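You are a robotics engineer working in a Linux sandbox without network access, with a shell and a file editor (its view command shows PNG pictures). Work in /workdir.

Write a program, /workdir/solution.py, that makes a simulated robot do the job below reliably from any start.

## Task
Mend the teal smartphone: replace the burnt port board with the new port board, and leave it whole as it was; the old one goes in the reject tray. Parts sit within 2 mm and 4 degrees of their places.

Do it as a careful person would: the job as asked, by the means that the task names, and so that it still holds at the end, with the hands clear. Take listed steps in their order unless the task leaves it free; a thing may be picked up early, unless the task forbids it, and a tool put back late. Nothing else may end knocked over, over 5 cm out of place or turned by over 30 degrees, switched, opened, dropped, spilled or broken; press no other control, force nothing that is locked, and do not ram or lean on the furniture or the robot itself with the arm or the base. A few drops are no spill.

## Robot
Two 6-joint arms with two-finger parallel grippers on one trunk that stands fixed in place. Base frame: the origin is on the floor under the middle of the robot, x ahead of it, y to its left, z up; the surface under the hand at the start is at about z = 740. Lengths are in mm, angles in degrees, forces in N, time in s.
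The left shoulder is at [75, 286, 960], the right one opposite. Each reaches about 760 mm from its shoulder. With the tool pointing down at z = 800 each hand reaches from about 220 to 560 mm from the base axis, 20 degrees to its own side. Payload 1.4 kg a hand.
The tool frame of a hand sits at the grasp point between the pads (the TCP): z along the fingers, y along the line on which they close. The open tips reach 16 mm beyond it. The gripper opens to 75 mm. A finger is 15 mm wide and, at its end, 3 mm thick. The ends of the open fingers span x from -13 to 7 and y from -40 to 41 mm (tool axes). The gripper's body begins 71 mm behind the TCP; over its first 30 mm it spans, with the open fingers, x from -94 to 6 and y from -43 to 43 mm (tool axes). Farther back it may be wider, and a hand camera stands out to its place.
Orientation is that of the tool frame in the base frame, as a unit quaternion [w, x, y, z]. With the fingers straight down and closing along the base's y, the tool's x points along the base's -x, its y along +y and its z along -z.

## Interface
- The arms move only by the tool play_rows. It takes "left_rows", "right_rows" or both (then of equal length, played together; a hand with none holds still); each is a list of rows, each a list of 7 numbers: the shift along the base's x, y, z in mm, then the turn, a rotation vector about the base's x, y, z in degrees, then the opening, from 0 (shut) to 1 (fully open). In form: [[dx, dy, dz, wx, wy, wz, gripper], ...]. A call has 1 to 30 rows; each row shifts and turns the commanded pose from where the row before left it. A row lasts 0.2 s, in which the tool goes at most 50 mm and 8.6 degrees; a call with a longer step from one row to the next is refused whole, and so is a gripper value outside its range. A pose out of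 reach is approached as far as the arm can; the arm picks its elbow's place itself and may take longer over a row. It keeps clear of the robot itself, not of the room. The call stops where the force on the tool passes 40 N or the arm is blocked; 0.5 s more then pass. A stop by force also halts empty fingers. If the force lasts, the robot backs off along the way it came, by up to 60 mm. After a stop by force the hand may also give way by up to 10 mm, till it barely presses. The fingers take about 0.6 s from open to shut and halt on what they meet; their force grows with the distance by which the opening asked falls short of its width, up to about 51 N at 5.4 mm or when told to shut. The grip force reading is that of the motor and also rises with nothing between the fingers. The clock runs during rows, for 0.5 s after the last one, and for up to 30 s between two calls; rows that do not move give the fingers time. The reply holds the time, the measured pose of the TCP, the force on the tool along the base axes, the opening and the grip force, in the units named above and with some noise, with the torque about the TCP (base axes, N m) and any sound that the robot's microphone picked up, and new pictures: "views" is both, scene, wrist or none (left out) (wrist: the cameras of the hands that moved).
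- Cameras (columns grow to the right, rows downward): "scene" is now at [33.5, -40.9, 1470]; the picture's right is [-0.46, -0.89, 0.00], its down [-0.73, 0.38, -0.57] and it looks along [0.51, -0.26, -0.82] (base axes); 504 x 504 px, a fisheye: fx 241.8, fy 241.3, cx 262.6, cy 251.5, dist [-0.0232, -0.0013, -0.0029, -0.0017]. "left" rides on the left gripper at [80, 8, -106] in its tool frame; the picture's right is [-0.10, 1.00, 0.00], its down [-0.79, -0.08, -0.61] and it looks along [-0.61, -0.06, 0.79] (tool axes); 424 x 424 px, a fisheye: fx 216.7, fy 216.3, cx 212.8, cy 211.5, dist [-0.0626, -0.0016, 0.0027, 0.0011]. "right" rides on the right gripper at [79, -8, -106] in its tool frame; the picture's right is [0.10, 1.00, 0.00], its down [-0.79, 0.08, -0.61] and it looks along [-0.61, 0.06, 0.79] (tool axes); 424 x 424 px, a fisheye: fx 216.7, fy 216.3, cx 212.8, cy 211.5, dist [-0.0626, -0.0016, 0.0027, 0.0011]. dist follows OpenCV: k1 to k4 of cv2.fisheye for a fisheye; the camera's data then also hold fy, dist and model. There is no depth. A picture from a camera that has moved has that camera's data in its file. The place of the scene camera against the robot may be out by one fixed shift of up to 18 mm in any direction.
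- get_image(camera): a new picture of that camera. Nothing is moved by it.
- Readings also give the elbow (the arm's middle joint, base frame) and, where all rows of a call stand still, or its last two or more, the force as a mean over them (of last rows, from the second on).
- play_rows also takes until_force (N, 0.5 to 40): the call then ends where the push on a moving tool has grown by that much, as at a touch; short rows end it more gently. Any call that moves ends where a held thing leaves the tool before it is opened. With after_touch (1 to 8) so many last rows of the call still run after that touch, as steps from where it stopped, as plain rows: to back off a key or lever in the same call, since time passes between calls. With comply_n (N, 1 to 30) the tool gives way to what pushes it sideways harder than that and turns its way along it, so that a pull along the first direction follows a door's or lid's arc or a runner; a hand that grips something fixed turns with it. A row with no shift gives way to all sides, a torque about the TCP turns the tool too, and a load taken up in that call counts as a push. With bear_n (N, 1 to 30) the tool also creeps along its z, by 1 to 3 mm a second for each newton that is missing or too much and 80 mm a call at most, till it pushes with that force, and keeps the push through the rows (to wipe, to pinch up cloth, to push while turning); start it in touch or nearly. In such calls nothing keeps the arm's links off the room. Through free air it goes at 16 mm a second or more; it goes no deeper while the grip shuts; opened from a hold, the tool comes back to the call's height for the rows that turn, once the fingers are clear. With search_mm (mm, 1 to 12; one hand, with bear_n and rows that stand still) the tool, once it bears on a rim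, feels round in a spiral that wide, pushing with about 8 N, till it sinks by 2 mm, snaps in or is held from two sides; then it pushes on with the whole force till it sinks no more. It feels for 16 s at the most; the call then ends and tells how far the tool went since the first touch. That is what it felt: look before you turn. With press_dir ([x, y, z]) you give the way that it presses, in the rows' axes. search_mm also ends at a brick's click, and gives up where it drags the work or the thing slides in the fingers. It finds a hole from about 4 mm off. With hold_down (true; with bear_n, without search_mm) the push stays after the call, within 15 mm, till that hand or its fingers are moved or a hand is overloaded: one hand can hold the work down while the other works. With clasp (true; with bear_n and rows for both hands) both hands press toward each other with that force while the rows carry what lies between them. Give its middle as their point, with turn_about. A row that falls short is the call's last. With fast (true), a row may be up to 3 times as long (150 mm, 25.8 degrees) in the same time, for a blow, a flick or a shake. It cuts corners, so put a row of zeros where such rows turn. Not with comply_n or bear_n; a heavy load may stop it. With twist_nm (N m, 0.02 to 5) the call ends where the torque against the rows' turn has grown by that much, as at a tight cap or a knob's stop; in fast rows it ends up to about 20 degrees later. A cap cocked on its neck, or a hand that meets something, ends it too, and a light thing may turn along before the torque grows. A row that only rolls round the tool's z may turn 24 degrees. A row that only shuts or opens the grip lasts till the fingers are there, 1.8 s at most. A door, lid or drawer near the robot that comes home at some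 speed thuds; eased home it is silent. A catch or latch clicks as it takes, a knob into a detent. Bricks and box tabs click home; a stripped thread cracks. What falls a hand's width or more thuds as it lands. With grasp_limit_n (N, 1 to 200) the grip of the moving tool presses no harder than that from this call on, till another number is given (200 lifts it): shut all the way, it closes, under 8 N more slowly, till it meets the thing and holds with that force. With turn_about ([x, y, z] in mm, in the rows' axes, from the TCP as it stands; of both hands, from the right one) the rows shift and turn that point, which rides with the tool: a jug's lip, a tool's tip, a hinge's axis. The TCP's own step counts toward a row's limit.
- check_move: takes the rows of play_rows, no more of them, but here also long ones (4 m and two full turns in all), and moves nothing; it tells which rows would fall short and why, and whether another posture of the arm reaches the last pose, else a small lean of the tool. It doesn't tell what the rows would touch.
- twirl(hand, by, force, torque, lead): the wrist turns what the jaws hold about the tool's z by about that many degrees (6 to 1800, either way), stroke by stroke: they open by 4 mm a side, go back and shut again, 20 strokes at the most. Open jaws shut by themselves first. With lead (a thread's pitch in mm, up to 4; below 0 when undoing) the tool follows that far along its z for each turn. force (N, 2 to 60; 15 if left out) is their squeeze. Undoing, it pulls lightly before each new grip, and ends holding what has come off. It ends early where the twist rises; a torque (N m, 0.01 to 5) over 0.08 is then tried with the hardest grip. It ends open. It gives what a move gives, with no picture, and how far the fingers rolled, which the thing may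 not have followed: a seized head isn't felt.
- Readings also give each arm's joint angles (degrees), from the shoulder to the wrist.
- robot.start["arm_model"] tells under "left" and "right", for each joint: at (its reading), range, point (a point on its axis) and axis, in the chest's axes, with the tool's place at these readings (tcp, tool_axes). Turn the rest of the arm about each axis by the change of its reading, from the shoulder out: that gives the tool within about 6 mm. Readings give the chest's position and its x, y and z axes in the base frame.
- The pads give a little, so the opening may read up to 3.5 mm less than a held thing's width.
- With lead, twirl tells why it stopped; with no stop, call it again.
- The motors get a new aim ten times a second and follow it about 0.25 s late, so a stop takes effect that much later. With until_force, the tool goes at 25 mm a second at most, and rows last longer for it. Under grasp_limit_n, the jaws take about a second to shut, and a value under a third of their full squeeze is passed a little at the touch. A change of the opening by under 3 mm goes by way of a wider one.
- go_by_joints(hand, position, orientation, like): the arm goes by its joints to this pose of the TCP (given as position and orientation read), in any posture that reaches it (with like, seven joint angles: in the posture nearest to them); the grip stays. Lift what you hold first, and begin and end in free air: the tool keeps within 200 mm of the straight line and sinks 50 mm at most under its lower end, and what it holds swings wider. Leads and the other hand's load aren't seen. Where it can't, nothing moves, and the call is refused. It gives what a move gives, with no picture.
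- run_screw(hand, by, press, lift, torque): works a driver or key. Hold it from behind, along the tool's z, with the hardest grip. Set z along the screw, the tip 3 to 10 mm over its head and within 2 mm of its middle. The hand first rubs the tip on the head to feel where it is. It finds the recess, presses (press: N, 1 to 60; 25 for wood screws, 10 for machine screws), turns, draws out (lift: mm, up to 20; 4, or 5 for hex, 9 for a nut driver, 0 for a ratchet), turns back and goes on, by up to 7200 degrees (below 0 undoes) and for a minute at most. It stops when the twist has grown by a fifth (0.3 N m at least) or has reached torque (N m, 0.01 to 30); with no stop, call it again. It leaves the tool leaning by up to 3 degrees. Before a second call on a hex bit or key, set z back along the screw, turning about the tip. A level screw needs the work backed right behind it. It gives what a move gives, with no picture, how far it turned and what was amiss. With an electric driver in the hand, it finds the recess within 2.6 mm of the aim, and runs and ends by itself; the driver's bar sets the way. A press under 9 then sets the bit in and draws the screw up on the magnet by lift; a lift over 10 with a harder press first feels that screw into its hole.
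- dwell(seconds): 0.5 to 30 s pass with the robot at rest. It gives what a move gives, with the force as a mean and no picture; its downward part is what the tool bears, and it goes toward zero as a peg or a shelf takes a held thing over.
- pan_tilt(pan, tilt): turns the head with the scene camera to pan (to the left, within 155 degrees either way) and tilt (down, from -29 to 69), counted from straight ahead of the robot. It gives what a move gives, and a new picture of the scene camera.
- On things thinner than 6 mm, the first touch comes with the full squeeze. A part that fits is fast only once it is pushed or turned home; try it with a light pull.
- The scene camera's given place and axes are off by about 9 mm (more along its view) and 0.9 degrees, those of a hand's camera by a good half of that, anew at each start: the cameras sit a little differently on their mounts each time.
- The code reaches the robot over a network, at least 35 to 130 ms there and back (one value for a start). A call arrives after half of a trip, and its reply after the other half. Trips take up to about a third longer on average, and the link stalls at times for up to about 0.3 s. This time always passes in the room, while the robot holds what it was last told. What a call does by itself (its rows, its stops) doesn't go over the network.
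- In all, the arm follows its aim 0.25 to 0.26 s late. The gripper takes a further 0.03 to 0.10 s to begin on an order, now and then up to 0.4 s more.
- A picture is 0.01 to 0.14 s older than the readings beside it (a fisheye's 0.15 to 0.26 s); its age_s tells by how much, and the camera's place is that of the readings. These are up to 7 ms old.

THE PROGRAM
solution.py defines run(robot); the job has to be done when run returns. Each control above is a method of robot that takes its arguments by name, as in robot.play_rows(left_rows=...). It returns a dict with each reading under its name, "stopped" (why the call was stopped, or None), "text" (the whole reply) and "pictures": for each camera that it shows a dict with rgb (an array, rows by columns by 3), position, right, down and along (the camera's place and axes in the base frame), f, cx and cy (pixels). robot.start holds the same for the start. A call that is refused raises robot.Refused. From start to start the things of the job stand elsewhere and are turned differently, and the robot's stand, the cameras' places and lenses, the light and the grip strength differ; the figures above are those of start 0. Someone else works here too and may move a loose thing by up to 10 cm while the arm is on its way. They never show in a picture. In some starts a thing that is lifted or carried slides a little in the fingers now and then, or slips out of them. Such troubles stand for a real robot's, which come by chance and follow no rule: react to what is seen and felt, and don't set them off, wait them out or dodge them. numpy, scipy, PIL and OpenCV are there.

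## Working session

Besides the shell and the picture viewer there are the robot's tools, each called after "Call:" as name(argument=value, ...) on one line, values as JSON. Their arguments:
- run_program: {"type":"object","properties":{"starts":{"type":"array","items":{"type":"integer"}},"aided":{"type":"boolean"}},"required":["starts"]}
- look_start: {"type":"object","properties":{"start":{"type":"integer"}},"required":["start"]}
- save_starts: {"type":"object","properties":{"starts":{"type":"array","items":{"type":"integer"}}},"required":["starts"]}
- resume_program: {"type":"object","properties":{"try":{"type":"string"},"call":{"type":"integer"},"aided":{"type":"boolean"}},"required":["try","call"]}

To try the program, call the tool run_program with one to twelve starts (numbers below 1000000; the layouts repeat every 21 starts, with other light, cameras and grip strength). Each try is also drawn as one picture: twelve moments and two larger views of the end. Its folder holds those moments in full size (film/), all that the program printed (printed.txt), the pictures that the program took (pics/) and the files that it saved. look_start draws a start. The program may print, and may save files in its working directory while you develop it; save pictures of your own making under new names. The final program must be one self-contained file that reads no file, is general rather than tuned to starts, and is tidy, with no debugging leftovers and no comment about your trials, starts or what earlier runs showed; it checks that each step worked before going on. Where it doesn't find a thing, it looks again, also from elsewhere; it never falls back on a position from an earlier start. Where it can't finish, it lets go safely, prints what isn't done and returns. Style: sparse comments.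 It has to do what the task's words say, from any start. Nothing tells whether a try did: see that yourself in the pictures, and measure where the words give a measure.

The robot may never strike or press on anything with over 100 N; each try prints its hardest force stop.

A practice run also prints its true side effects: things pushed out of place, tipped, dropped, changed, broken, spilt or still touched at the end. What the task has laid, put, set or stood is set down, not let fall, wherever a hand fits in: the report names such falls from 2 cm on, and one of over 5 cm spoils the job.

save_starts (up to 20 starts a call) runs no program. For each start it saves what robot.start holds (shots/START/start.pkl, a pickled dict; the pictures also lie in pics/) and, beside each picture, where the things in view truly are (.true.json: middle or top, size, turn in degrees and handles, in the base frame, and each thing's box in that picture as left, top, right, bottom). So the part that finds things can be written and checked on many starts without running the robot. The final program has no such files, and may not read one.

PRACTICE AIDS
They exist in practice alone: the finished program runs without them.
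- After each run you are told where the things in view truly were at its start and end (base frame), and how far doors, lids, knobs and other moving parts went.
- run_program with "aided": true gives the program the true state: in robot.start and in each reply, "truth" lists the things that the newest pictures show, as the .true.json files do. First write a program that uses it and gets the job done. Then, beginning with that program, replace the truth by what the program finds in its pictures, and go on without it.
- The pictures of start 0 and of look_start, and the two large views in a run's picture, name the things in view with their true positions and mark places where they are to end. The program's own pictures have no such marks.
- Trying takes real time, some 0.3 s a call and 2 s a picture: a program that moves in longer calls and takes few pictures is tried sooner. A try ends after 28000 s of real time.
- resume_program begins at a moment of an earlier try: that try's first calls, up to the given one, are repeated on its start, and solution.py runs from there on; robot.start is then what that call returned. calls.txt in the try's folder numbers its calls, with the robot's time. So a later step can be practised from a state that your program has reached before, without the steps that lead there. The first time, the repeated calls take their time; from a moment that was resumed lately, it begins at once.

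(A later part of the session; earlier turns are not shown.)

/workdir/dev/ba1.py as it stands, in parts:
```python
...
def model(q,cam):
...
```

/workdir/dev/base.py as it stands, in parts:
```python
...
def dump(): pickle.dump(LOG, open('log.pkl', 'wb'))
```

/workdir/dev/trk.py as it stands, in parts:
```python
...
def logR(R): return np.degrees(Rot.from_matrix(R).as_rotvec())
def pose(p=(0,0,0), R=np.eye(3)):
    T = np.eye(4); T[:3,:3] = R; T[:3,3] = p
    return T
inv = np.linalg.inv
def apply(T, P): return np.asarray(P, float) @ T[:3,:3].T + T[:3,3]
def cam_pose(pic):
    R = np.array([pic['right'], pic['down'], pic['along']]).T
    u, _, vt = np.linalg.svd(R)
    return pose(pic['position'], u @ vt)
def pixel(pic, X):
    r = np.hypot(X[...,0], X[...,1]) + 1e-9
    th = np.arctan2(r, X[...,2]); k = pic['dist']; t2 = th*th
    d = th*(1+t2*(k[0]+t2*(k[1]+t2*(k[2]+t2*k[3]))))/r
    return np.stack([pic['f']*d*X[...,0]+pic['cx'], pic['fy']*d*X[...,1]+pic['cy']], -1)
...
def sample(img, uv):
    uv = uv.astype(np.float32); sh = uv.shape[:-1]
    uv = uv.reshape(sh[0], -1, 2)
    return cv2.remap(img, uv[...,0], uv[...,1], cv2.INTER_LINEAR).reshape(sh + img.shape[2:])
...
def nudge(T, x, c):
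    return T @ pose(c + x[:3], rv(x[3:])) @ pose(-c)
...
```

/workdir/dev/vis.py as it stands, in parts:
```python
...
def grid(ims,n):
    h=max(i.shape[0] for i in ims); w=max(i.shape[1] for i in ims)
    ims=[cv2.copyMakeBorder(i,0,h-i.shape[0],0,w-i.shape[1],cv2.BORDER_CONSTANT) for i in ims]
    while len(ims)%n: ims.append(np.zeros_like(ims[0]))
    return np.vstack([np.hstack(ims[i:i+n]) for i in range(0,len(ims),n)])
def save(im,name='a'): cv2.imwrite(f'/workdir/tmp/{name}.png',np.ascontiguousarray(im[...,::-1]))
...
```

View /workdir/tmp/a.png

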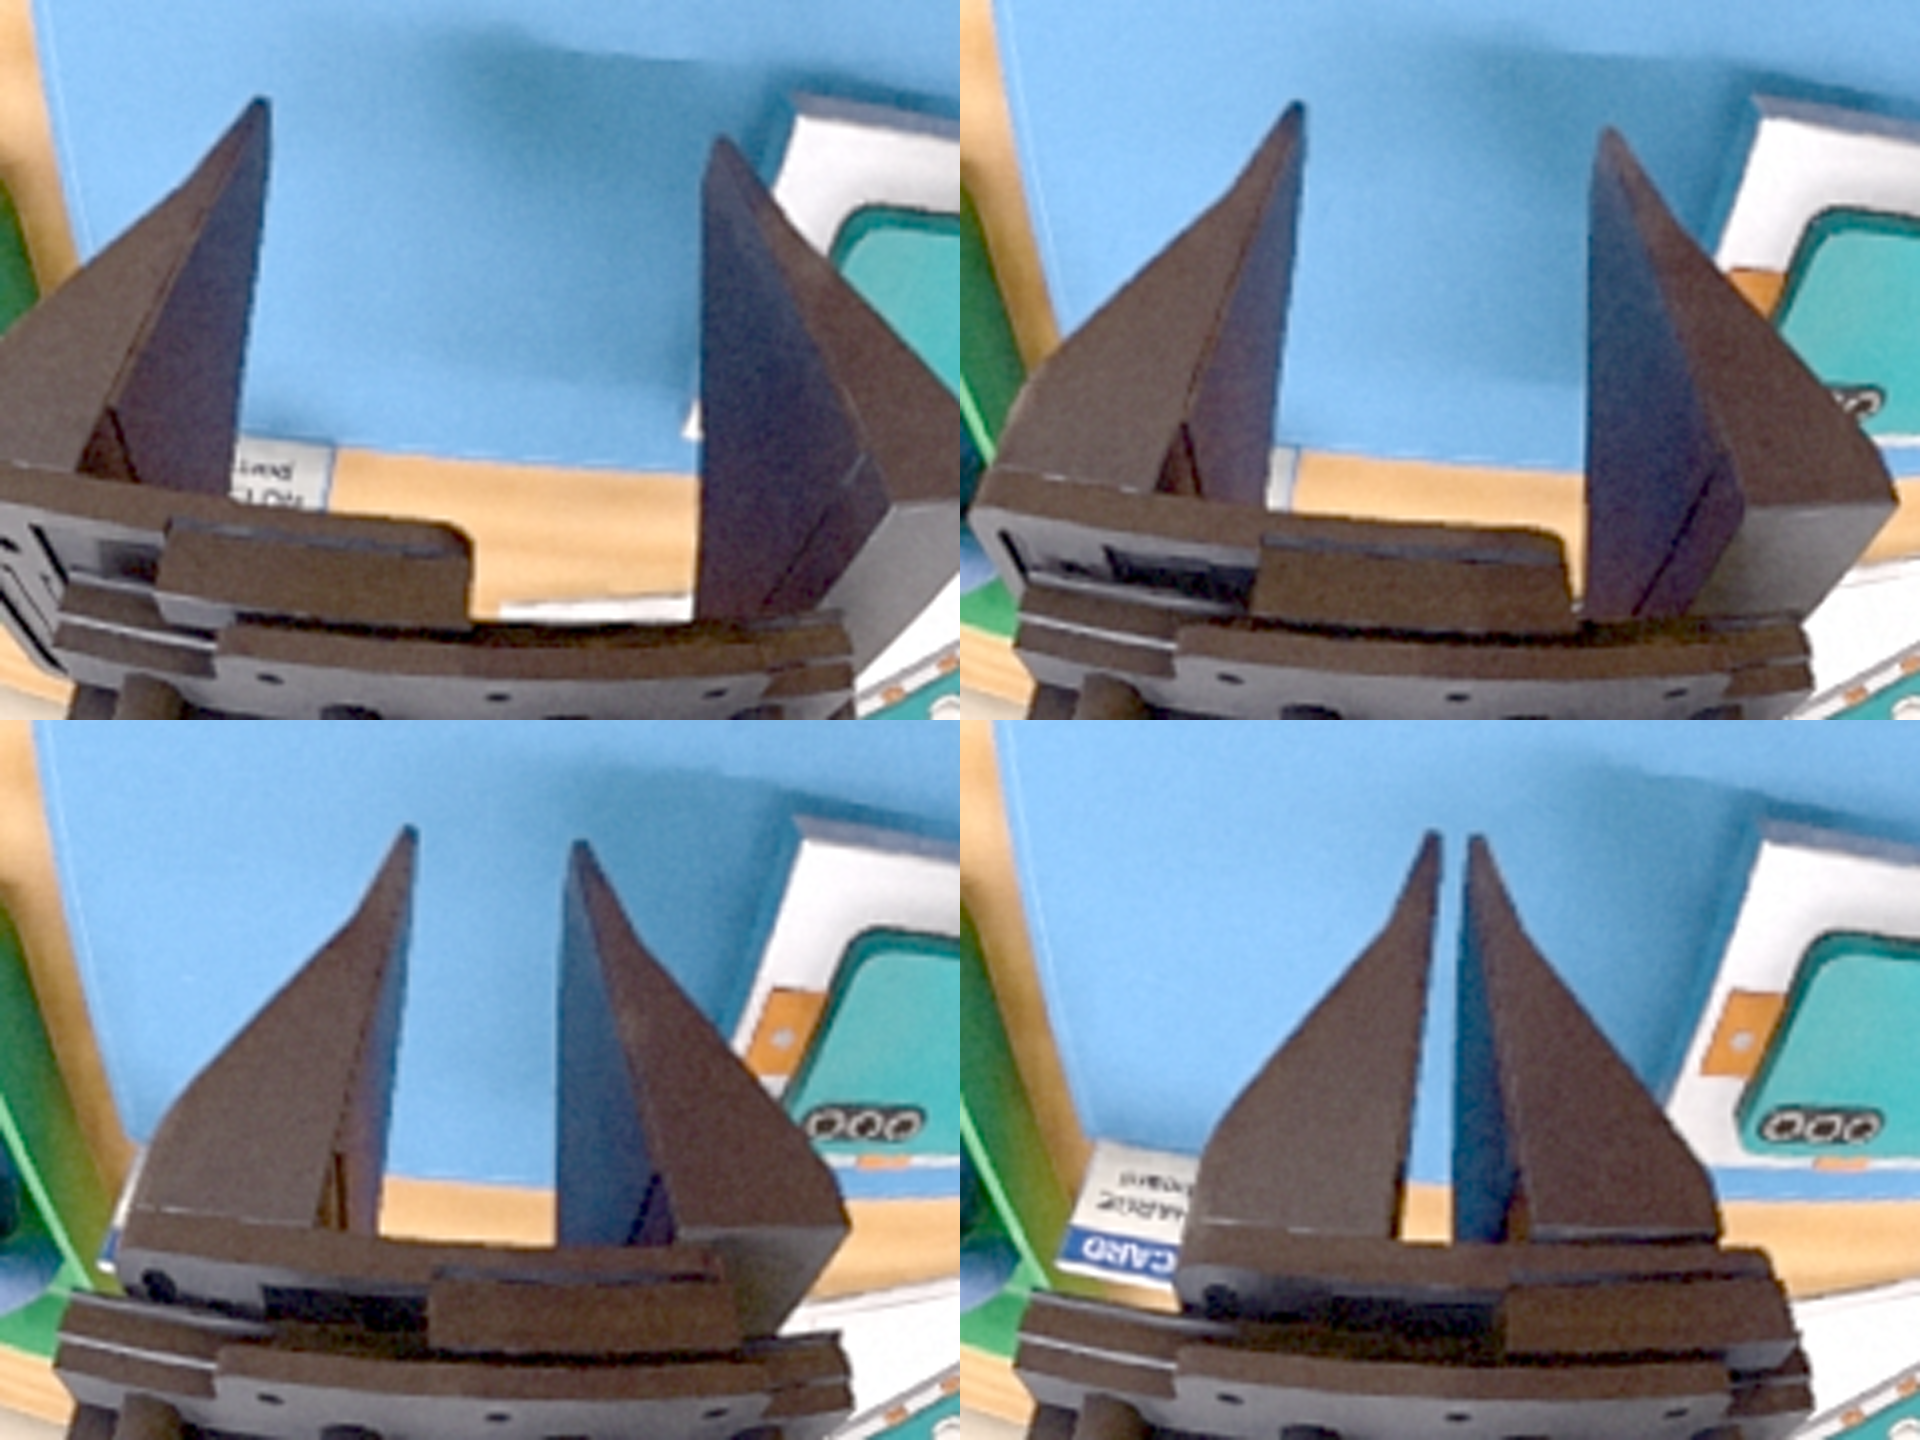

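```bash
cd /workdir; cat > dev/t2.py <<'E'
import numpy as np, cv2, pickle
from scipy.spatial.transform import Rotation as Rot
from trk import rv, logR, pose, inv, apply, cam_pose, pixel, ray, sample, flat, nudge
def q2R(q): return Rot.from_quat([q[1], q[2], q[3], q[0]]).as_matrix()
def line(a, b, col, n, trim=0.0):
    a, b = np.array(a, float), np.array(b, float)
    t = trim+(1-2*trim)*(np.arange(n)[:,None]+0.5)/n
    return np.hstack([a+t*(b-a), np.tile((b-a)/np.linalg.norm(b-a), (n,1)), np.tile(col, (n,1))])
def arc(c, r, col, n, a0=0, a1=360):
    a = np.radians(a0+(np.arange(n)+0.5)/n*(a1-a0))
    return np.hstack([np.array(c)+r*np.stack([np.cos(a), np.sin(a), 0*a], -1), np.stack([-np.sin(a), np.cos(a), 0*a], -1), np.tile(col, (n,1))])
def geom(pic, T, E):
    p = pixel(pic, apply(T, E[:,:3]))
    t = pixel(pic, apply(T, E[:,:3]+0.2*E[:,3:6]))-p
    t /= np.linalg.norm(t, axis=1, keepdims=True)
    return p, t, np.stack([-t[:,1], t[:,0]], -1)
def search(pic, T, E, r, mask=None):
    img = pic['rgb'].astype(np.float32)
    p, t, n = geom(pic, T, E)
    s = np.arange(-r-1.5, r+1.51, 0.5)
    uv = p[:,None,None]+s[None,:,None,None]*n[:,None,None]+np.array([-1,0,1.])[None,None,:,None]*t[:,None,None]
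    prof = (sample(img, uv).mean(2)*E[:,None,6:9]).sum(-1)
    g = prof[:,:-4]+prof[:,1:-3]-prof[:,3:-1]-prof[:,4:]
    ss = s[2:-2]
    k = np.argmax((g*np.exp(-0.5*(ss/(1.2*r))**2))[:,1:-1], 1)+1
    i = np.arange(len(E))
    a, b, c = g[i,k-1], g[i,k], g[i,k+1]
    d = ss[k]+0.5*np.clip(0.5*(a-c)/np.minimum(a-2*b+c, -1e-6), -1, 1)
    ok = (np.hypot(p[:,0]-212, p[:,1]-212) < 205) & (b > 12)
    if mask is not None: ok &= sample(mask, p[:,None])[:,0] < 0.5
    return p+d[:,None]*n, n, ok*np.minimum(b/40, 1), b
def shift_scores(pic, T, E, reach):
    img = cv2.GaussianBlur(pic['rgb'].astype(np.float32), (0,0), 1.0)
    gy, gx = np.gradient(img, axis=(0,1))
    p, t, n = geom(pic, T, E)
    s = np.arange(-reach, reach+1); grid = np.stack(np.meshgrid(s, s), -1)
    uv = p[:,None,None]+grid
    g = ((sample(gx, uv)*n[:,None,None,:1]+sample(gy, uv)*n[:,None,None,1:])*E[:,None,None,6:9]).sum(-1)
    return np.clip(g/8, -0.3, 1).mean(0), grid
def bundle(model, par, free, views, Ts, rounds=(6,4,3,2,2), prior=None, c=np.zeros(3)):
    """views: (pic, pose index, arg); model(par, arg, cam) -> E, ok"""
    par=dict(par); Ts=list(Ts); nf=len(free); N=nf+6*len(Ts)
    for r in rounds:
        obs=[]
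        for p,k,arg in views:
            cam=inv(Ts[k])[:3,3]
            E,ok=model(par,arg,cam)
            q,n,w,b=search(p,Ts[k],E,r,p.get('mask'))
            obs.append((q,n,w*ok,cam))
        for it in range(3):
            H=np.eye(N)*1e-3; g=np.zeros(N); es=[]
            for (p,k,arg),(q,n,w,cam) in zip(views,obs):
                T=Ts[k]
                def f(T,E): return ((pixel(p,apply(T,E[:,:3]))-q)*n).sum(1)
                E=model(par,arg,cam)[0]; e=f(T,E)
                J=np.zeros((len(e),N))
                for j,nm in enumerate(free): J[:,j]=(f(T,model({**par,nm:par[nm]+0.01},arg,cam)[0])-e)/0.01
                for j in range(6): J[:,nf+6*k+j]=(f(nudge(T,0.01*np.eye(6)[j],c),E)-e)/0.01
                ww=w/(1+(e/(0.3*r))**2)**2
                H+=J.T@(J*ww[:,None]); g+=J.T@(ww*e); es.append(e[w>0])
            if prior:
                for k,T in enumerate(Ts):
                    e=prior(k,T); J=np.stack([(prior(k,nudge(T,0.01*v,c))-e)/0.01 for v in np.eye(6)],1)
                    s=slice(nf+6*k,nf+6*k+6); H[s,s]+=J.T@J; g[s]+=J.T@e
            d=-np.linalg.solve(H,g)
            for j,nm in enumerate(free): par[nm]+=d[j]
            Ts=[nudge(T,d[nf+6*k:nf+6*k+6],c) for k,T in enumerate(Ts)]
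        es=np.concatenate(es)
    print(r,'mad',np.median(np.abs(es)).round(3),'inl',(np.abs(es)<0.7).mean().round(2))
    sd=np.sqrt(np.diag(np.linalg.inv(H)))*0.25
    print({k:(round(float(par[k]),2),round(float(sd[i]),2)) for i,k in enumerate(free)})
    return par,Ts
def draw(pic, T, E, s=3, crop=None, col=(255,255,0), gamma=0.7):
    im = cv2.resize((255*(pic['rgb']/255.)**gamma).astype(np.uint8), None, fx=s, fy=s, interpolation=cv2.INTER_CUBIC)
    p = (pixel(pic, apply(T, E[:,:3]))+0.5)*s-0.5
    for i,a in enumerate(p): cv2.circle(im, (int(round(a[0])), int(round(a[1]))), 1, col, -1)
    if crop:
        lo=np.clip(p.min(0)-crop,0,None).astype(int); hi=(p.max(0)+crop).astype(int)
        im=im[lo[1]:hi[1],lo[0]:hi[0]]
    return im[::-1,::-1]
E
cat > dev/f2.py <<'E'
import sys; sys.path.insert(0,'dev')
from t2 import *
from vis import grid, save, up
from scipy.optimize import least_squares
np.set_printoptions(linewidth=200,suppress=True,precision=2)
S=[3,5,7,8,9,10,12,13,14,15,17,19]
Ls=[pickle.load(open(f'runs/006_start{i}/log.pkl','rb')) for i in S]
def tool(r): return pose(r['right_position'],q2R(r['right_orientation']))
N0=[]
for L in Ls:
    X=[inv(cam_pose(r['pictures']['right']))@tool(r) for t,r in L if t in 'fh']
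    N0.append(pose(np.mean([x[:3,3] for x in X],0),Rot.from_matrix([x[:3,:3] for x in X]).mean().as_matrix()))
    print(inv(N0[-1])[:3,3], np.std([inv(x)[:3,3] for x in X],0), logR(N0[-1][:3,:3]))
p=Ls[0][0][1]['pictures']['right'] if 'pictures' in Ls[0][0][1] and 'right' in Ls[0][0][1]['pictures'] else Ls[0][1][1]['pictures']['right']
def px(X,Y): return np.array([90+(X%960)/4-.375,150+(Y%720)/4-.375])
pts={'B':[(-1,75,255,98),(1,75,728,137),(-1,25,405,826),(1,25,586,843),(-1,4,1428,830),(1,4,1482,835)],
'A':[(-1,75,270,100),(1,75,718,135),(-1,25,417,828),(1,25,575,841),(-1,4,1441,831),(1,4,1470,834)],
'K':[(-1,75,180,188),(1,75,787,215),(-1,25,352,917),(1,25,640,945),(-1,4,1390,925),(1,4,1522,930)],
'S':[(-1,25,180,1097),(1,25,822,1150),(-1,4,1225,1110),(1,4,1695,1150),(-1,49,1015,392)],
'F':[(-1,75,272,140),(1,75,703,175),(1,25,565,885),(1,49,1592,170)]}
for k,v in pts.items():
    f=lambda x: np.concatenate([pixel(p,apply(N0[0],[x[0],s*(w/2+x[1])+x[3],x[2]]))-px(X,Y) for s,w,X,Y in v])
    r=least_squares(f,[0,0,0,0.]); print(k,r.x,np.abs(r.fun).max())
pickle.dump(N0,open('tmp/N0.pkl','wb'))
E
python3 dev/f2.py
```

```text
[  81.08   -8.37 -105.46] [0.41 0.13 0.26] [ 30.57  27.69 -81.04]
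[  79.82   -7.37 -106.81] [0.41 0.11 0.15] [ 30.53  27.78 -81.07]
[  79.16   -7.81 -106.89] [0.16 0.34 0.13] [ 30.61  27.78 -81.1 ]
[  79.28   -7.4  -106.81] [0.33 0.36 0.11] [ 30.71  27.74 -81.06]
[  79.9    -8.25 -106.92] [0.17 0.45 0.16] [ 30.61  27.7  -81.1 ]
[  79.91   -7.47 -106.98] [0.4  0.27 0.18] [ 30.59  27.79 -81.16]
[  80.05   -8.09 -106.96] [0.25 0.43 0.13] [ 30.49  27.72 -81.09]
[  79.68   -7.55 -106.83] [0.28 0.29 0.07] [ 30.56  27.82 -81.1 ]
[  79.9    -7.81 -106.81] [0.1  0.41 0.17] [ 30.58  27.68 -81.21]
[  79.25   -7.97 -106.83] [0.16 0.26 0.17] [ 30.49  27.8  -81.08]
[  79.7    -8.14 -106.79] [0.32 0.17 0.12] [ 30.59  27.7  -81.13]
[  79.77   -7.55 -106.81] [0.44 0.24 0.23] [ 30.58  27.67 -81.07]
B [13.14  2.42 18.62 -1.22] 0.3077412204196719
A [12.67  0.47 19.45 -1.01] 0.5992121573082727
K [11.61  7.61 -5.69 -1.23] 4.3263437533660465
S [ 18.06  21.22 -50.52  -0.79] 4.616248719691669
F [ 3.23  0.52 21.09 -1.15] 0.4538122604335513
```

```bash
cd /workdir; cat > dev/f3.py <<'E'
import sys; sys.path.insert(0,'dev')
from t2 import *
from vis import grid, save, up
np.set_printoptions(linewidth=200,suppress=True,precision=2)
S=[3,5,7,8,9,10,12,13,14,15,17,19]
Ls=[pickle.load(open(f'runs/006_start{i}/log.pkl','rb')) for i in S]
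N0=pickle.load(open('tmp/N0.pkl','rb'))
Dk=[-0.3,-0.4,-0.5]
def fingers(q,w,cam=None):
    E=[]
    for s in (1,-1):
        P=lambda x,dy,z:[x,s*(w/2+dy),z]
        A=P(q['xa'],q['d0'],q['za']); B=P(q['xa'],q['db'],q['za']); K=P(q['xk'],q['dk'],q['zk']); Sh=P(q['xs'],q['ds'],-45)
        F=P(q['xf'],q['d0'],q['za']); G=P(q['xg'],q['dg'],-40)
        for a,b,n,tr in ((G,F,30,0.02),(F,A,5,0.15),(A,B,3,0.4),(B,K,12,0.08),(K,Sh,20,0.08)):
            E.append(line(a,b,Dk,n,tr) if s<0 else line(b,a,Dk,n,tr))
    E=np.vstack(E)
    return E,np.ones(len(E))
par=dict(xa=7,za=16,d0=0.4,db=2.4,xk=6,dk=7.6,zk=-8,xs=12,ds=20,xf=-1,xg=-50,dg=0.4)
if __name__=='__main__':
    views=[];Ts=[]
    for k,L in enumerate(Ls):
        V=[(r['pictures']['right'],k,r['right_width']) for t,r in L if t=='f']
        views+=V
        best=None
        for dz in (-8,-4,0,4,8):
            T=pose([0,0,dz])@N0[k]; sc=0
            for p,_,w in V:
                s,g=shift_scores(p,T,fingers(par,w)[0],20); sc=sc+s
            i=np.unravel_index(sc.argmax(),sc.shape)
            if best is None or sc.max()>best[0]: best=(sc.max(),dz,g[i])
        print(best)
        Ts.append(pose([*(best[2]*140/217),best[1]])@N0[k])
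    def prior(k,T):
        D=inv(N0[k]@inv(T))
        D=N0[k]@inv(T)
        return 0.25*np.r_[D[:3,3]/3.3,logR(D[:3,:3])/0.35]
    free=[k for k in par if k not in()]
    par,Ts=bundle(fingers,par,free,views,Ts,(6,6,4,3,2,2,2),prior)
    for k,T in enumerate(Ts):
        D=N0[k]@inv(T); print(S[k],D[:3,3],logR(D[:3,:3]), inv(T)[:3,3])
    save(grid([draw(p,Ts[k],fingers(par,w)[0],4,30) for p,k,w in views[::7][:6]],3))
    pickle.dump((par,Ts),open('tmp/fing.pkl','wb'))
E
python3 dev/f3.py
```

```text
(np.float64(0.6004062259893188), 0, array([  6, -10]))
(np.float64(0.573367340501836), 0, array([-4, -4]))
(np.float64(0.6621357425514658), -8, array([16,  6]))
(np.float64(0.5665216979084651), -4, array([8, 4]))
(np.float64(0.675031674160214), -4, array([ 6, 18]))
(np.float64(0.7004951504402179), -4, array([14, -1]))
(np.float64(0.7277557264760477), -4, array([-5, 13]))
(np.float64(0.7186941423833685), -4, array([6, 7]))
(np.float64(0.542223103128554), -8, array([-17,  14]))
(np.float64(0.6498534340075444), 4, array([10, -3]))
(np.float64(0.6918495933095907), -4, array([6, 8]))
(np.float64(0.6092557641142318), -4, array([-10,  11]))
2 mad 0.112 inl 0.97
{'xa': (7.88, 0.87), 'za': (14.9, 0.87), 'd0': (-0.06, 0.01), 'db': (2.63, 0.02), 'xk': (7.35, 0.86), 'dk': (7.55, 0.03), 'zk': (-11.53, 0.87), 'xs': (7.41, 0.86), 'ds': (21.31, 0.36), 'xf': (-6.08, 0.87), 'xg': (-53.13, 1.14), 'dg': (2.43, 0.05)}
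3 [0.11 7.79 0.17] [0.39 0.19 0.22] [  74.86   -7.65 -110.09]
5 [ 8.44  5.28 -2.26] [0.16 0.05 0.1 ] [  77.87    1.31 -111.82]
7 [-3.31  0.02  4.32] [ 0.13 -0.33  0.29] [  76.19  -10.85 -103.49]
8 [-0.85 -2.75  9.51] [-0.3   0.61  0.04] [ 75.55  -7.87 -97.62]
9 [ 1.59 -3.28 -5.81] [0.66 0.16 0.2 ] [  86.17   -7.26 -109.5 ]
10 [-5.59  3.75 -0.13] [ 0.04  0.89 -0.88] [  76.5   -12.75 -109.38]
12 [ 7.55 -3.59 -3.11] [0.23 0.53 0.13] [  85.51   -1.04 -107.22]
13 [ 1.4   0.2  -2.25] [-0.38  0.12 -0.35] [  81.03   -6.27 -108.73]
14 [ 3.43 -3.78  2.12] [ 0.09  0.48 -0.17] [  81.91   -4.55 -102.83]
15 [-2.85  1.26  0.75] [-0.26  0.72  0.1 ] [  77.52  -10.66 -107.01]
17 [ 2.81 -1.17  0.9 ] [ 0.15 -0.39 -0.21] [  80.35   -5.38 -105.37]
19 [-0.13 -2.33 -4.09] [0.54 0.35 0.54] [  84.08   -8.1  -108.63]
```

View /workdir/tmp/a.png

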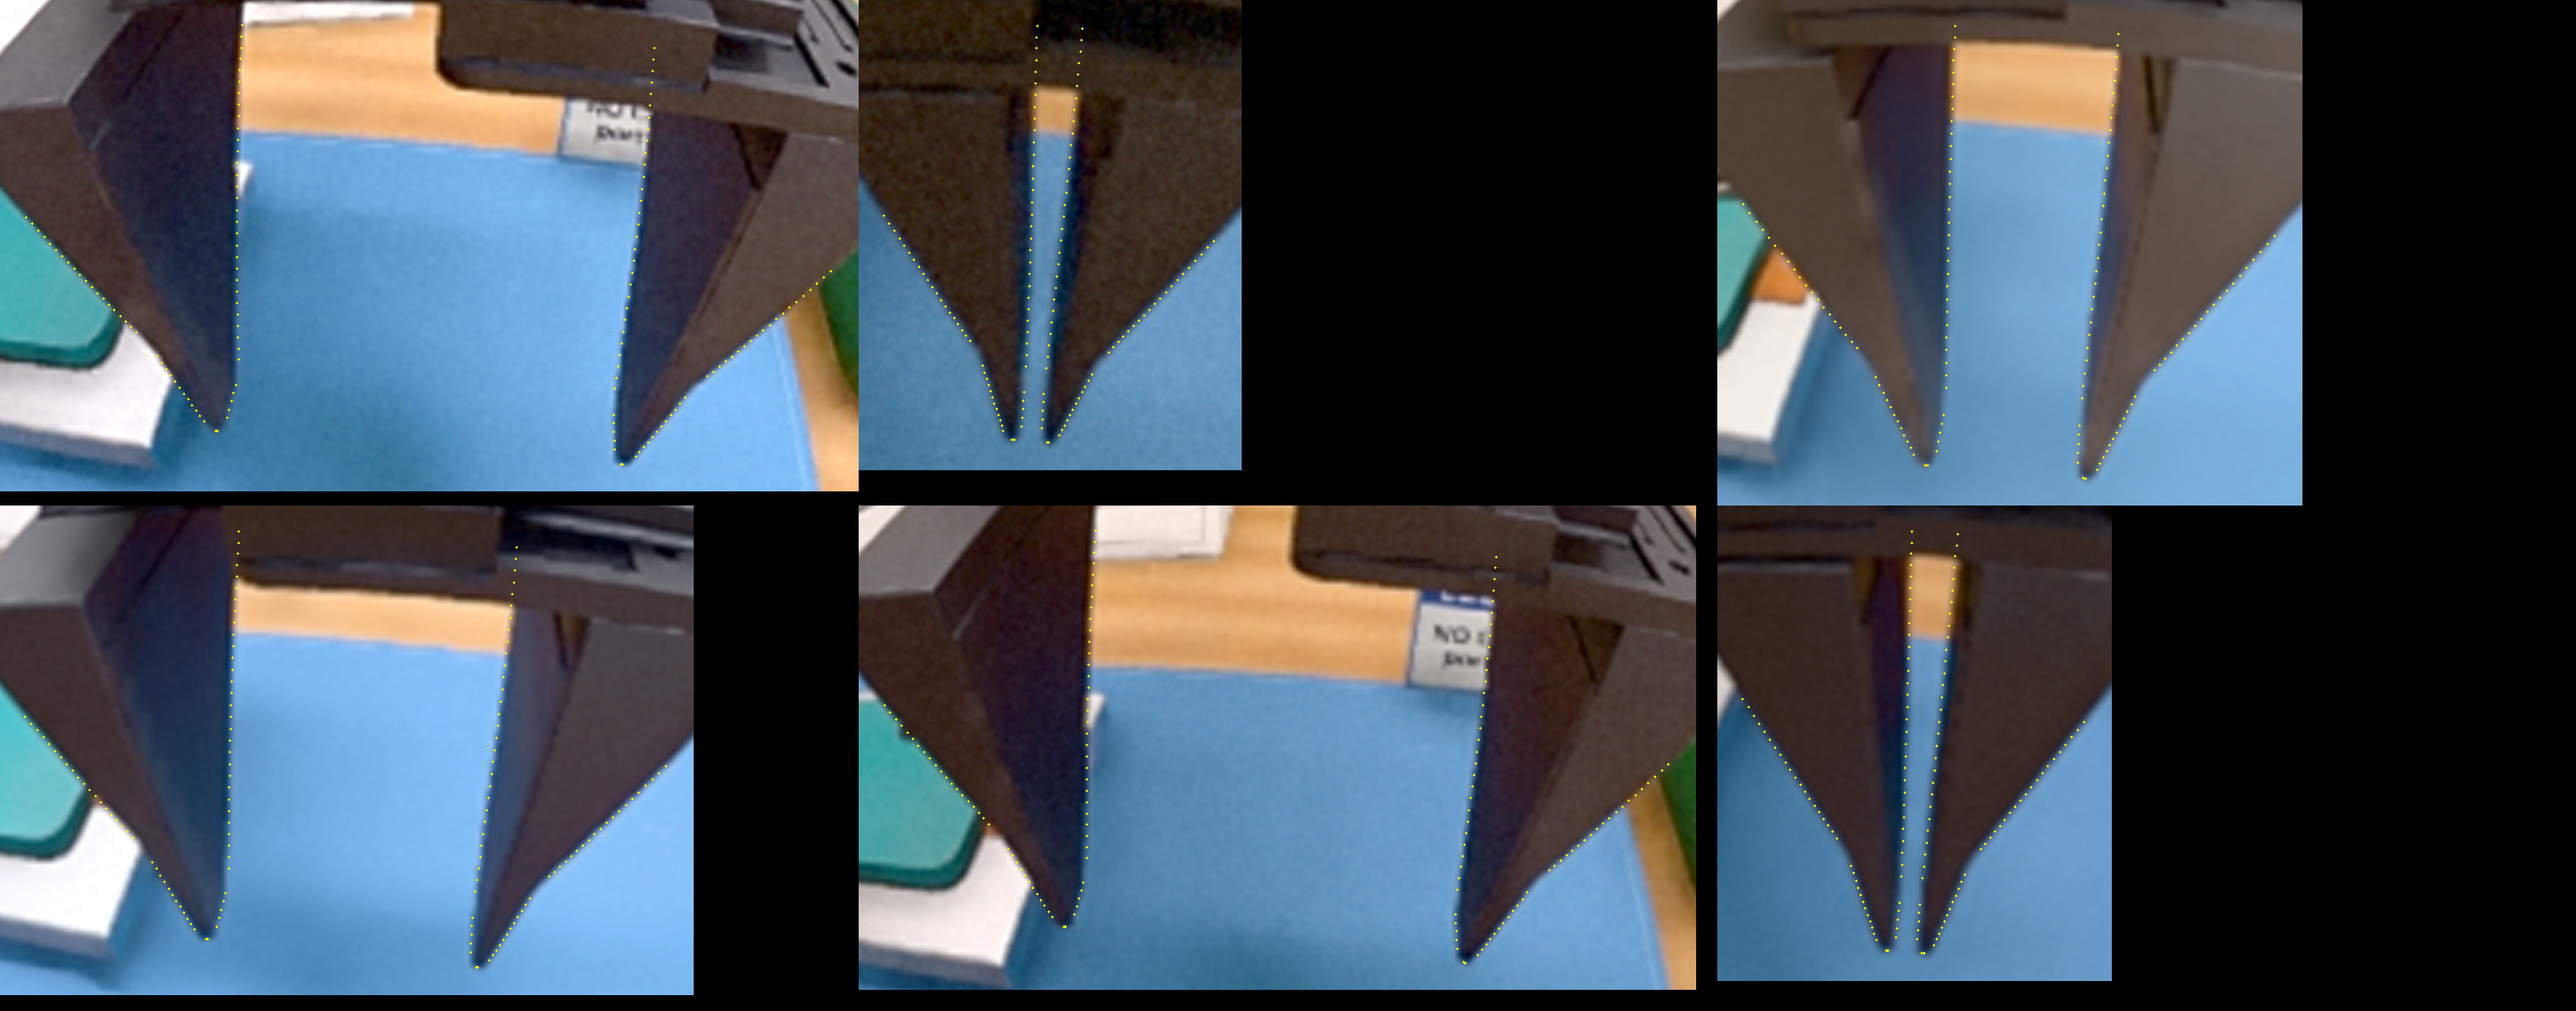

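```bash
cd /workdir; cat > dev/m2.py <<'E'
from t2 import *
Wh=[1,0,0]; Or=[0.3,-.2,-1]; Te=[-1,0.2,0.2]; Dk=[-0.3,-0.4,-0.5]
def box(x0,x1,y0,y1,z,col,step=3,trim=1.5):
    c=[(x0,y0,z),(x1,y0,z),(x1,y1,z),(x0,y1,z)]; E=[]
    for i in range(4):
        a,b=c[i],c[(i+1)%4]; l=np.hypot(a[0]-b[0],a[1]-b[1])
        E.append(line(a,b,col,max(2,int(round(l/step+0.23))),trim/l))
    return np.vstack(E)
def rounded(hx,hy,r,z,col,n,c=(0,0)):
    E=[]
    for i,(sx,sy) in enumerate(((1,1),(-1,1),(-1,-1),(1,-1))):
        E.append(arc([c[0]+sx*(hx-r),c[1]+sy*(hy-r),z],r,col,n[0],90*i,90*i+90))
    for s in (1,-1):
        E.append(line([c[0]+s*hx,c[1]-s*(hy-r),z],[c[0]+s*hx,c[1]+s*(hy-r),z],col,n[2]))
        E.append(line([c[0]+s*(hx-r),c[1]+s*hy,z],[c[0]-s*(hx-r),c[1]+s*hy,z],col,n[1]))
    return np.vstack(E)
def facing(E,cam):
    d=cam-E[:,:3]
    return (d[:,0]*E[:,4]-d[:,1]*E[:,3])/d[:,2]
def holder(q,closed,cam):
    E=[];ok=[]
    def add(e,v=True): E.append(e); ok.append(np.broadcast_to(v,len(e)))
    z=q['zp']; hx,hy=q['hx'],q['hy']; zc=q['zc']
    for s in (1,-1):
        e=line([s*hx,-98*s,z],[s*hx,98*s,z],Wh,50); add(e,facing(e,cam)<0.05)
        e=line([55*s,s*hy,z],[-55*s,s*hy,z],Wh,30); add(e,facing(e,cam)<0.05)
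        for y in (q['yc'],-q['yc']):
            w=q['wc']; xo=q['xo']
            add(line([s*xo,y-8*s,zc],[s*xo,y+8*s,zc],Or,6))
            add(line([s*47,y-s*w,zc],[s*53,y-s*w,zc],Or,4)); add(line([s*53,y+s*w,zc],[s*47,y+s*w,zc],Or,4))
        add(line([13*s,s*q['yo'],zc],[-13*s,s*q['yo'],zc],Or,8)); w=q['we']
        add(line([s*w,s*88,zc],[s*w,s*94,zc],Or,4)); add(line([-s*w,s*94,zc],[-s*w,s*88,zc],Or,4))
    if closed:
        e=rounded(q['cx'],q['cy'],q['r'],q['zt'],Te,(5,16,40)); add(e,facing(e,cam)<0)
        e=arc([0,q['ky'],q['zk']],q['kr'],Wh,40); add(e,facing(e,cam)<0.03)
    return np.vstack(E),np.concatenate(ok)
HP=dict(zp=763.2,hx=57.2,hy=99.4,zc=765.7,yc=32,wc=9.95,xo=54.1,yo=95.6,we=15,cx=37.5,cy=80,r=9.7,zt=775,ky=8,kr=17.45,zk=796)
def track(pic,T,E,ranges=(8,6,4,3,2,2),mask=None,sig=(30,30,30,10,10,10)):
    c=E[:,:3].mean(0); x=np.zeros(6); T0=T; sig=np.array(sig,float)
    for r in ranges:
        q,n,w,b=search(pic,nudge(T0,x,c),E,r,mask)
        f=lambda x:((pixel(pic,apply(nudge(T0,x,c),E[:,:3]))-q)*n).sum(1)
        for _ in range(3):
            e=f(x); J=np.stack([(f(x+0.01*v)-e)/0.01 for v in np.eye(6)],1)
            ww=w/(1+(e/(0.25*r))**2)**2
            x=x-np.linalg.solve(J.T@(J*ww[:,None])+np.diag(1/sig**2),J.T@(ww*e)+x/sig**2)
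    return nudge(T0,x,c),((w>0)&(np.abs(f(x))<0.7)).mean()
def coarse(p,T,E,reach=30):
    s,g=shift_scores(p,T,E,reach); d=g[np.unravel_index(s.argmax(),s.shape)]
    c=apply(T,E[:,:3].mean(0)); r=ray(p,pixel(p,c)+d)*np.linalg.norm(c)
    return pose(r-c)@T
def tool(r): return pose(r['right_position'],q2R(r['right_orientation']))
E
cat > dev/f4.py <<'E'
import sys; sys.path.insert(0,'dev')
from m2 import *
from f3 import fingers,S,Ls,N0
par,Ts=pickle.load(open('tmp/fing.pkl','rb'))
views=[(r['pictures']['right'],k,r['right_width']) for k,L in enumerate(Ls) for t,r in L if t=='f']
def prior(k,T):
    D=N0[k]@inv(T); return 0.25*np.r_[D[:3,3]/3.3,logR(D[:3,:3])/0.35]
Ts=[T@pose([par['xa']-7,0,par['za']-16]) for T in Ts]
for k in ('xf','xg'): par[k]-=par['xa']-7
par['zk']+=16-par['za']; par.update(xa=7,xk=7,xs=7,za=16)
par,Ts=bundle(fingers,par,[k for k in par if k not in('xa','xk','xs','za')],views,Ts,(3,2,2,2),prior)
pickle.dump((par,Ts),open('tmp/fing2.pkl','wb'))
V=[];HT=[];info=[]
for k,L in enumerate(Ls):
    c=np.array([t['centre'] for t in L[1][1]['truth'] if t['name']=='phone holder'][0])*[1,1,0]
    for t,r in L:
        if t in 'ht':
            p=r['pictures']['right']; T=Ts[k]@inv(tool(r))@pose(c)
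            E,ok=holder(HP,1,inv(T)[:3,3]); E=E[ok>0]
            T,g=track(p,coarse(p,T,E),E)
            V.append((p,len(V),1)); HT.append(T); info.append((k,t,r,c))
hp,HT=bundle(holder,HP,[k for k in HP if k not in('cx','cy','zt')],V,HT,(3,2,2),c=np.array([0,0,770.]))
for (k,t,r,c),T in zip(info,HT):
    W=pose(c)@inv(T)@Ts[k]; B=tool(r)
    print(S[k],t,'true-read',W[:3,3]-B[:3,3],logR(W[:3,:3]@B[:3,:3].T), *(['tips',apply(W,[[7,12,16],[7,-12,16],[-7,12,16],[-7,-12,16]])[:,2]] if t=='t' else []))
E
time python3 dev/f4.py
```

```text
2 mad 0.111 inl 0.97
{'d0': (0.0, 0.01), 'db': (2.68, 0.02), 'dk': (7.5, 0.02), 'zk': (-10.98, 0.08), 'ds': (21.71, 0.04), 'xf': (-6.88, 0.08), 'xg': (-53.53, 0.13), 'dg': (2.39, 0.02)}
2 mad 0.225 inl 0.68
{'zp': (762.65, 0.08), 'hx': (57.4, 0.06), 'hy': (99.78, 0.05), 'zc': (765.72, 0.06), 'yc': (31.99, 0.02), 'wc': (9.99, 0.01), 'xo': (54.18, 0.03), 'yo': (95.72, 0.04), 'we': (15.09, 0.03), 'r': (9.58, 0.1), 'ky': (7.82, 0.03), 'kr': (17.37, 0.04), 'zk': (795.73, 0.11)}
3 h true-read [ 3.67 10.46  1.75] [-1.72 -0.29  0.07]
3 h true-read [-11.06  10.11  -4.49] [-1.    1.25  0.08]
3 h true-read [-15.3    3.74   1.24] [-0.04 -2.01  1.45]
3 h true-read [19.5   5.26  4.17] [-4.74  0.42 -2.86]
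3 t true-read [-16.58  -1.16  -3.5 ] [3.33 1.47 2.85] tips [769.75 769.41 770.67 770.33]
5 h true-read [ 2.2  -1.91  1.54] [-1.29 -0.52  0.29]
5 h true-read [-10.45  16.8   -7.64] [-2.2   1.11 -0.2 ]
5 h true-read [-16.45  10.12 -20.36] [ 0.64 -2.18 -0.58]
5 h true-read [12.43 -1.13  1.35] [-1.36 -1.01  0.29]
5 t true-read [-16.65  -6.54   0.37] [4.21 2.84 3.62] tips [775.04 774.28 776.19 775.43]
7 h true-read [-17.1    7.27   2.34] [-0.03 -7.55 -0.2 ]
7 h true-read [  5.88   1.7  -11.11] [-2.45 -2.24 -0.14]
7 h true-read [-22.36  -5.52 -12.34] [ 1.43 -9.13 -0.34]
7 h true-read [-13.95 -18.41   4.89] [6.19 0.3  1.75]
7 t true-read [-8.47 14.89  0.29] [ 2.14  4.22 -0.17] tips [772.52 770.98 773.1  771.57]
8 h true-read [-2.88 -7.34  5.25] [-2.75  0.31  1.01]
8 h true-read [-12.88   4.65 -14.05] [-2.64  2.18  2.22]
8 h true-read [-38.71   1.34 -17.78] [ -5.71 -20.67   1.32]
8 h true-read [-5.26 -7.68  1.13] [-4.25  3.38  3.14]
8 t true-read [-10.59  -5.39   2.15] [-6.55  1.53  6.77] tips [777.28 776.82 775.7  775.24]
9 h true-read [-1.66 -5.92  7.92] [-2.   -0.74 -0.29]
9 h true-read [-16.28   8.26  -2.97] [-3.2   1.16  4.05]
9 h true-read [-18.6   -5.86   1.46] [-1.21 -6.08  2.07]
9 h true-read [-22.7    7.69  -9.96] [ -6.31 -15.43  -1.78]
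9 t true-read [-9.38 -6.66 -0.4 ] [-2.62 -0.56  0.26] tips [776.87 777.42 776.41 776.95]
10 h true-read [ 1.66 -2.56  2.46] [0.17 0.76 2.4 ]
10 h true-read [-14.37 -13.14 -11.01] [-4.49 -1.22 -0.18]
10 h true-read [-24.98  -0.97   4.15] [-0.3  -9.23  5.12]
10 h true-read [-10.35  -3.24   5.89] [-1.27 -3.48 -0.53]
10 t true-read [-7.9  -1.28  2.01] [-0.63  1.31  3.35] tips [776.41 776.12 776.3  776.02]
12 h true-read [ 2.16 -1.65  1.03] [-0.72  0.08 -0.26]
12 h true-read [-21.22  10.87   4.94] [-4.95 -0.59  3.97]
12 h true-read [-37.73   7.95 -14.38] [ -2.51 -20.22  -1.58]
12 h true-read [-10.73   8.59   1.69] [-1.98  0.52 -1.63]
12 t true-read [10.07 -2.65  2.78] [-1.64  0.86  0.83] tips [778.47 778.37 778.19 778.09]
13 h true-read [0.73 0.65 1.76] [ 1.   -1.45  0.45]
13 h true-read [-12.71  19.27  -7.67] [ 0.    0.19 -0.26]
13 h true-read [-29.51   3.72   0.46] [  0.48 -12.02   2.82]
13 h true-read [-13.84   0.81   3.85] [-0.07 -5.39 -2.48]
13 t true-read [-10.43   2.37   1.68] [ 0.48 -2.22  0.02] tips [776.81 777.95 777.05 778.18]
14 h true-read [ -2.39 -13.32   5.1 ] [-2.42 -2.15 -0.04]
14 h true-read [ -5.7  -23.27  -8.12] [-3.82 -2.12 -6.23]
14 h true-read [ -2.29 -11.13  -1.79] [-3.43  2.03  2.87]
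14 h true-read [-16.14 -12.42   9.21] [ 2.29 -8.81  1.19]
14 t true-read [-11.22   1.57 -15.36] [-3.26  2.13  3.04] tips [762.53 761.84 761.88 761.19]
15 h true-read [ 2.01 -3.29  1.47] [1.2  2.   0.66]
15 h true-read [-13.25 -18.22 -10.97] [ 0.57  2.6  -0.55]
15 h true-read [-18.62  -2.18   0.46] [ 0.36 -4.92  2.46]
15 h true-read [-10.95  -6.61   4.56] [-0.14  1.03 -0.22]
15 t true-read [-9.92 -2.57 -0.46] [0.25 2.8  1.55] tips [776.39 775.65 776.43 775.7 ]
17 h true-read [ 1.11 -0.51  1.75] [ 0.13 -1.35 -0.6 ]
17 h true-read [-15.06  17.54  -9.2 ] [-0.2  -2.37 -1.05]
17 h true-read [-17.58   4.64  -7.16] [ 1.58 -1.25 -0.41]
17 h true-read [17.36  0.27  1.72] [0.53 1.23 1.53]
17 t true-read [12.95  7.03 -5.47] [ 1.77 -0.79 -0.16] tips [768.39 768.99 768.9  769.51]
19 h true-read [-27.72  -1.92  17.  ] [ 3.44 -7.25  6.09]
19 h true-read [  1.87  -3.91 -11.7 ] [-8.16 10.99  1.69]
19 h true-read [-14.42   8.52  -5.65] [ 0.8  -2.34  2.58]
19 h true-read [-11.25 -14.39  12.25] [ 4.9  -4.59  0.27]
19 t true-read [-7.3   3.36  2.94] [-0.24 -1.15  3.43] tips [777.95 778.77 777.92 778.74]
real	0m14.752s
user	0m21.422s
sys	0m0.923s
```

```bash
cd /workdir; ls; ls dev runs tmp; wc -l dev/*.py
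```

```text
dev
pics
runs
shots
solution.py
start0
tmp
dev:
ba.py
ba1.py
base.py
e1.py
e2.py
e3.py
f1.py
f2.py
f3.py
f4.py
kin.py
m2.py
mod.py
t2.py
trk.py
v2.py
v3.py
vis.py

runs:
002_start1
003_start5
004_start5
005_start5
006_start10
006_start12
006_start13
006_start14
006_start15
006_start17
006_start19
006_start3
006_start5
006_start7
006_start8
006_start9

tmp:
N0.pkl
a.png
b.png
fing.pkl
fing2.pkl
   36 dev/ba.py
   42 dev/ba1.py
   48 dev/base.py
   17 dev/e1.py
   30 dev/e2.py
   17 dev/e3.py
   19 dev/f1.py
   24 dev/f2.py
   43 dev/f3.py
   25 dev/f4.py
   25 dev/kin.py
   52 dev/m2.py
   23 dev/mod.py
   80 dev/t2.py
   93 dev/trk.py
   13 dev/v2.py
   11 dev/v3.py
   20 dev/vis.py
  618 total
```

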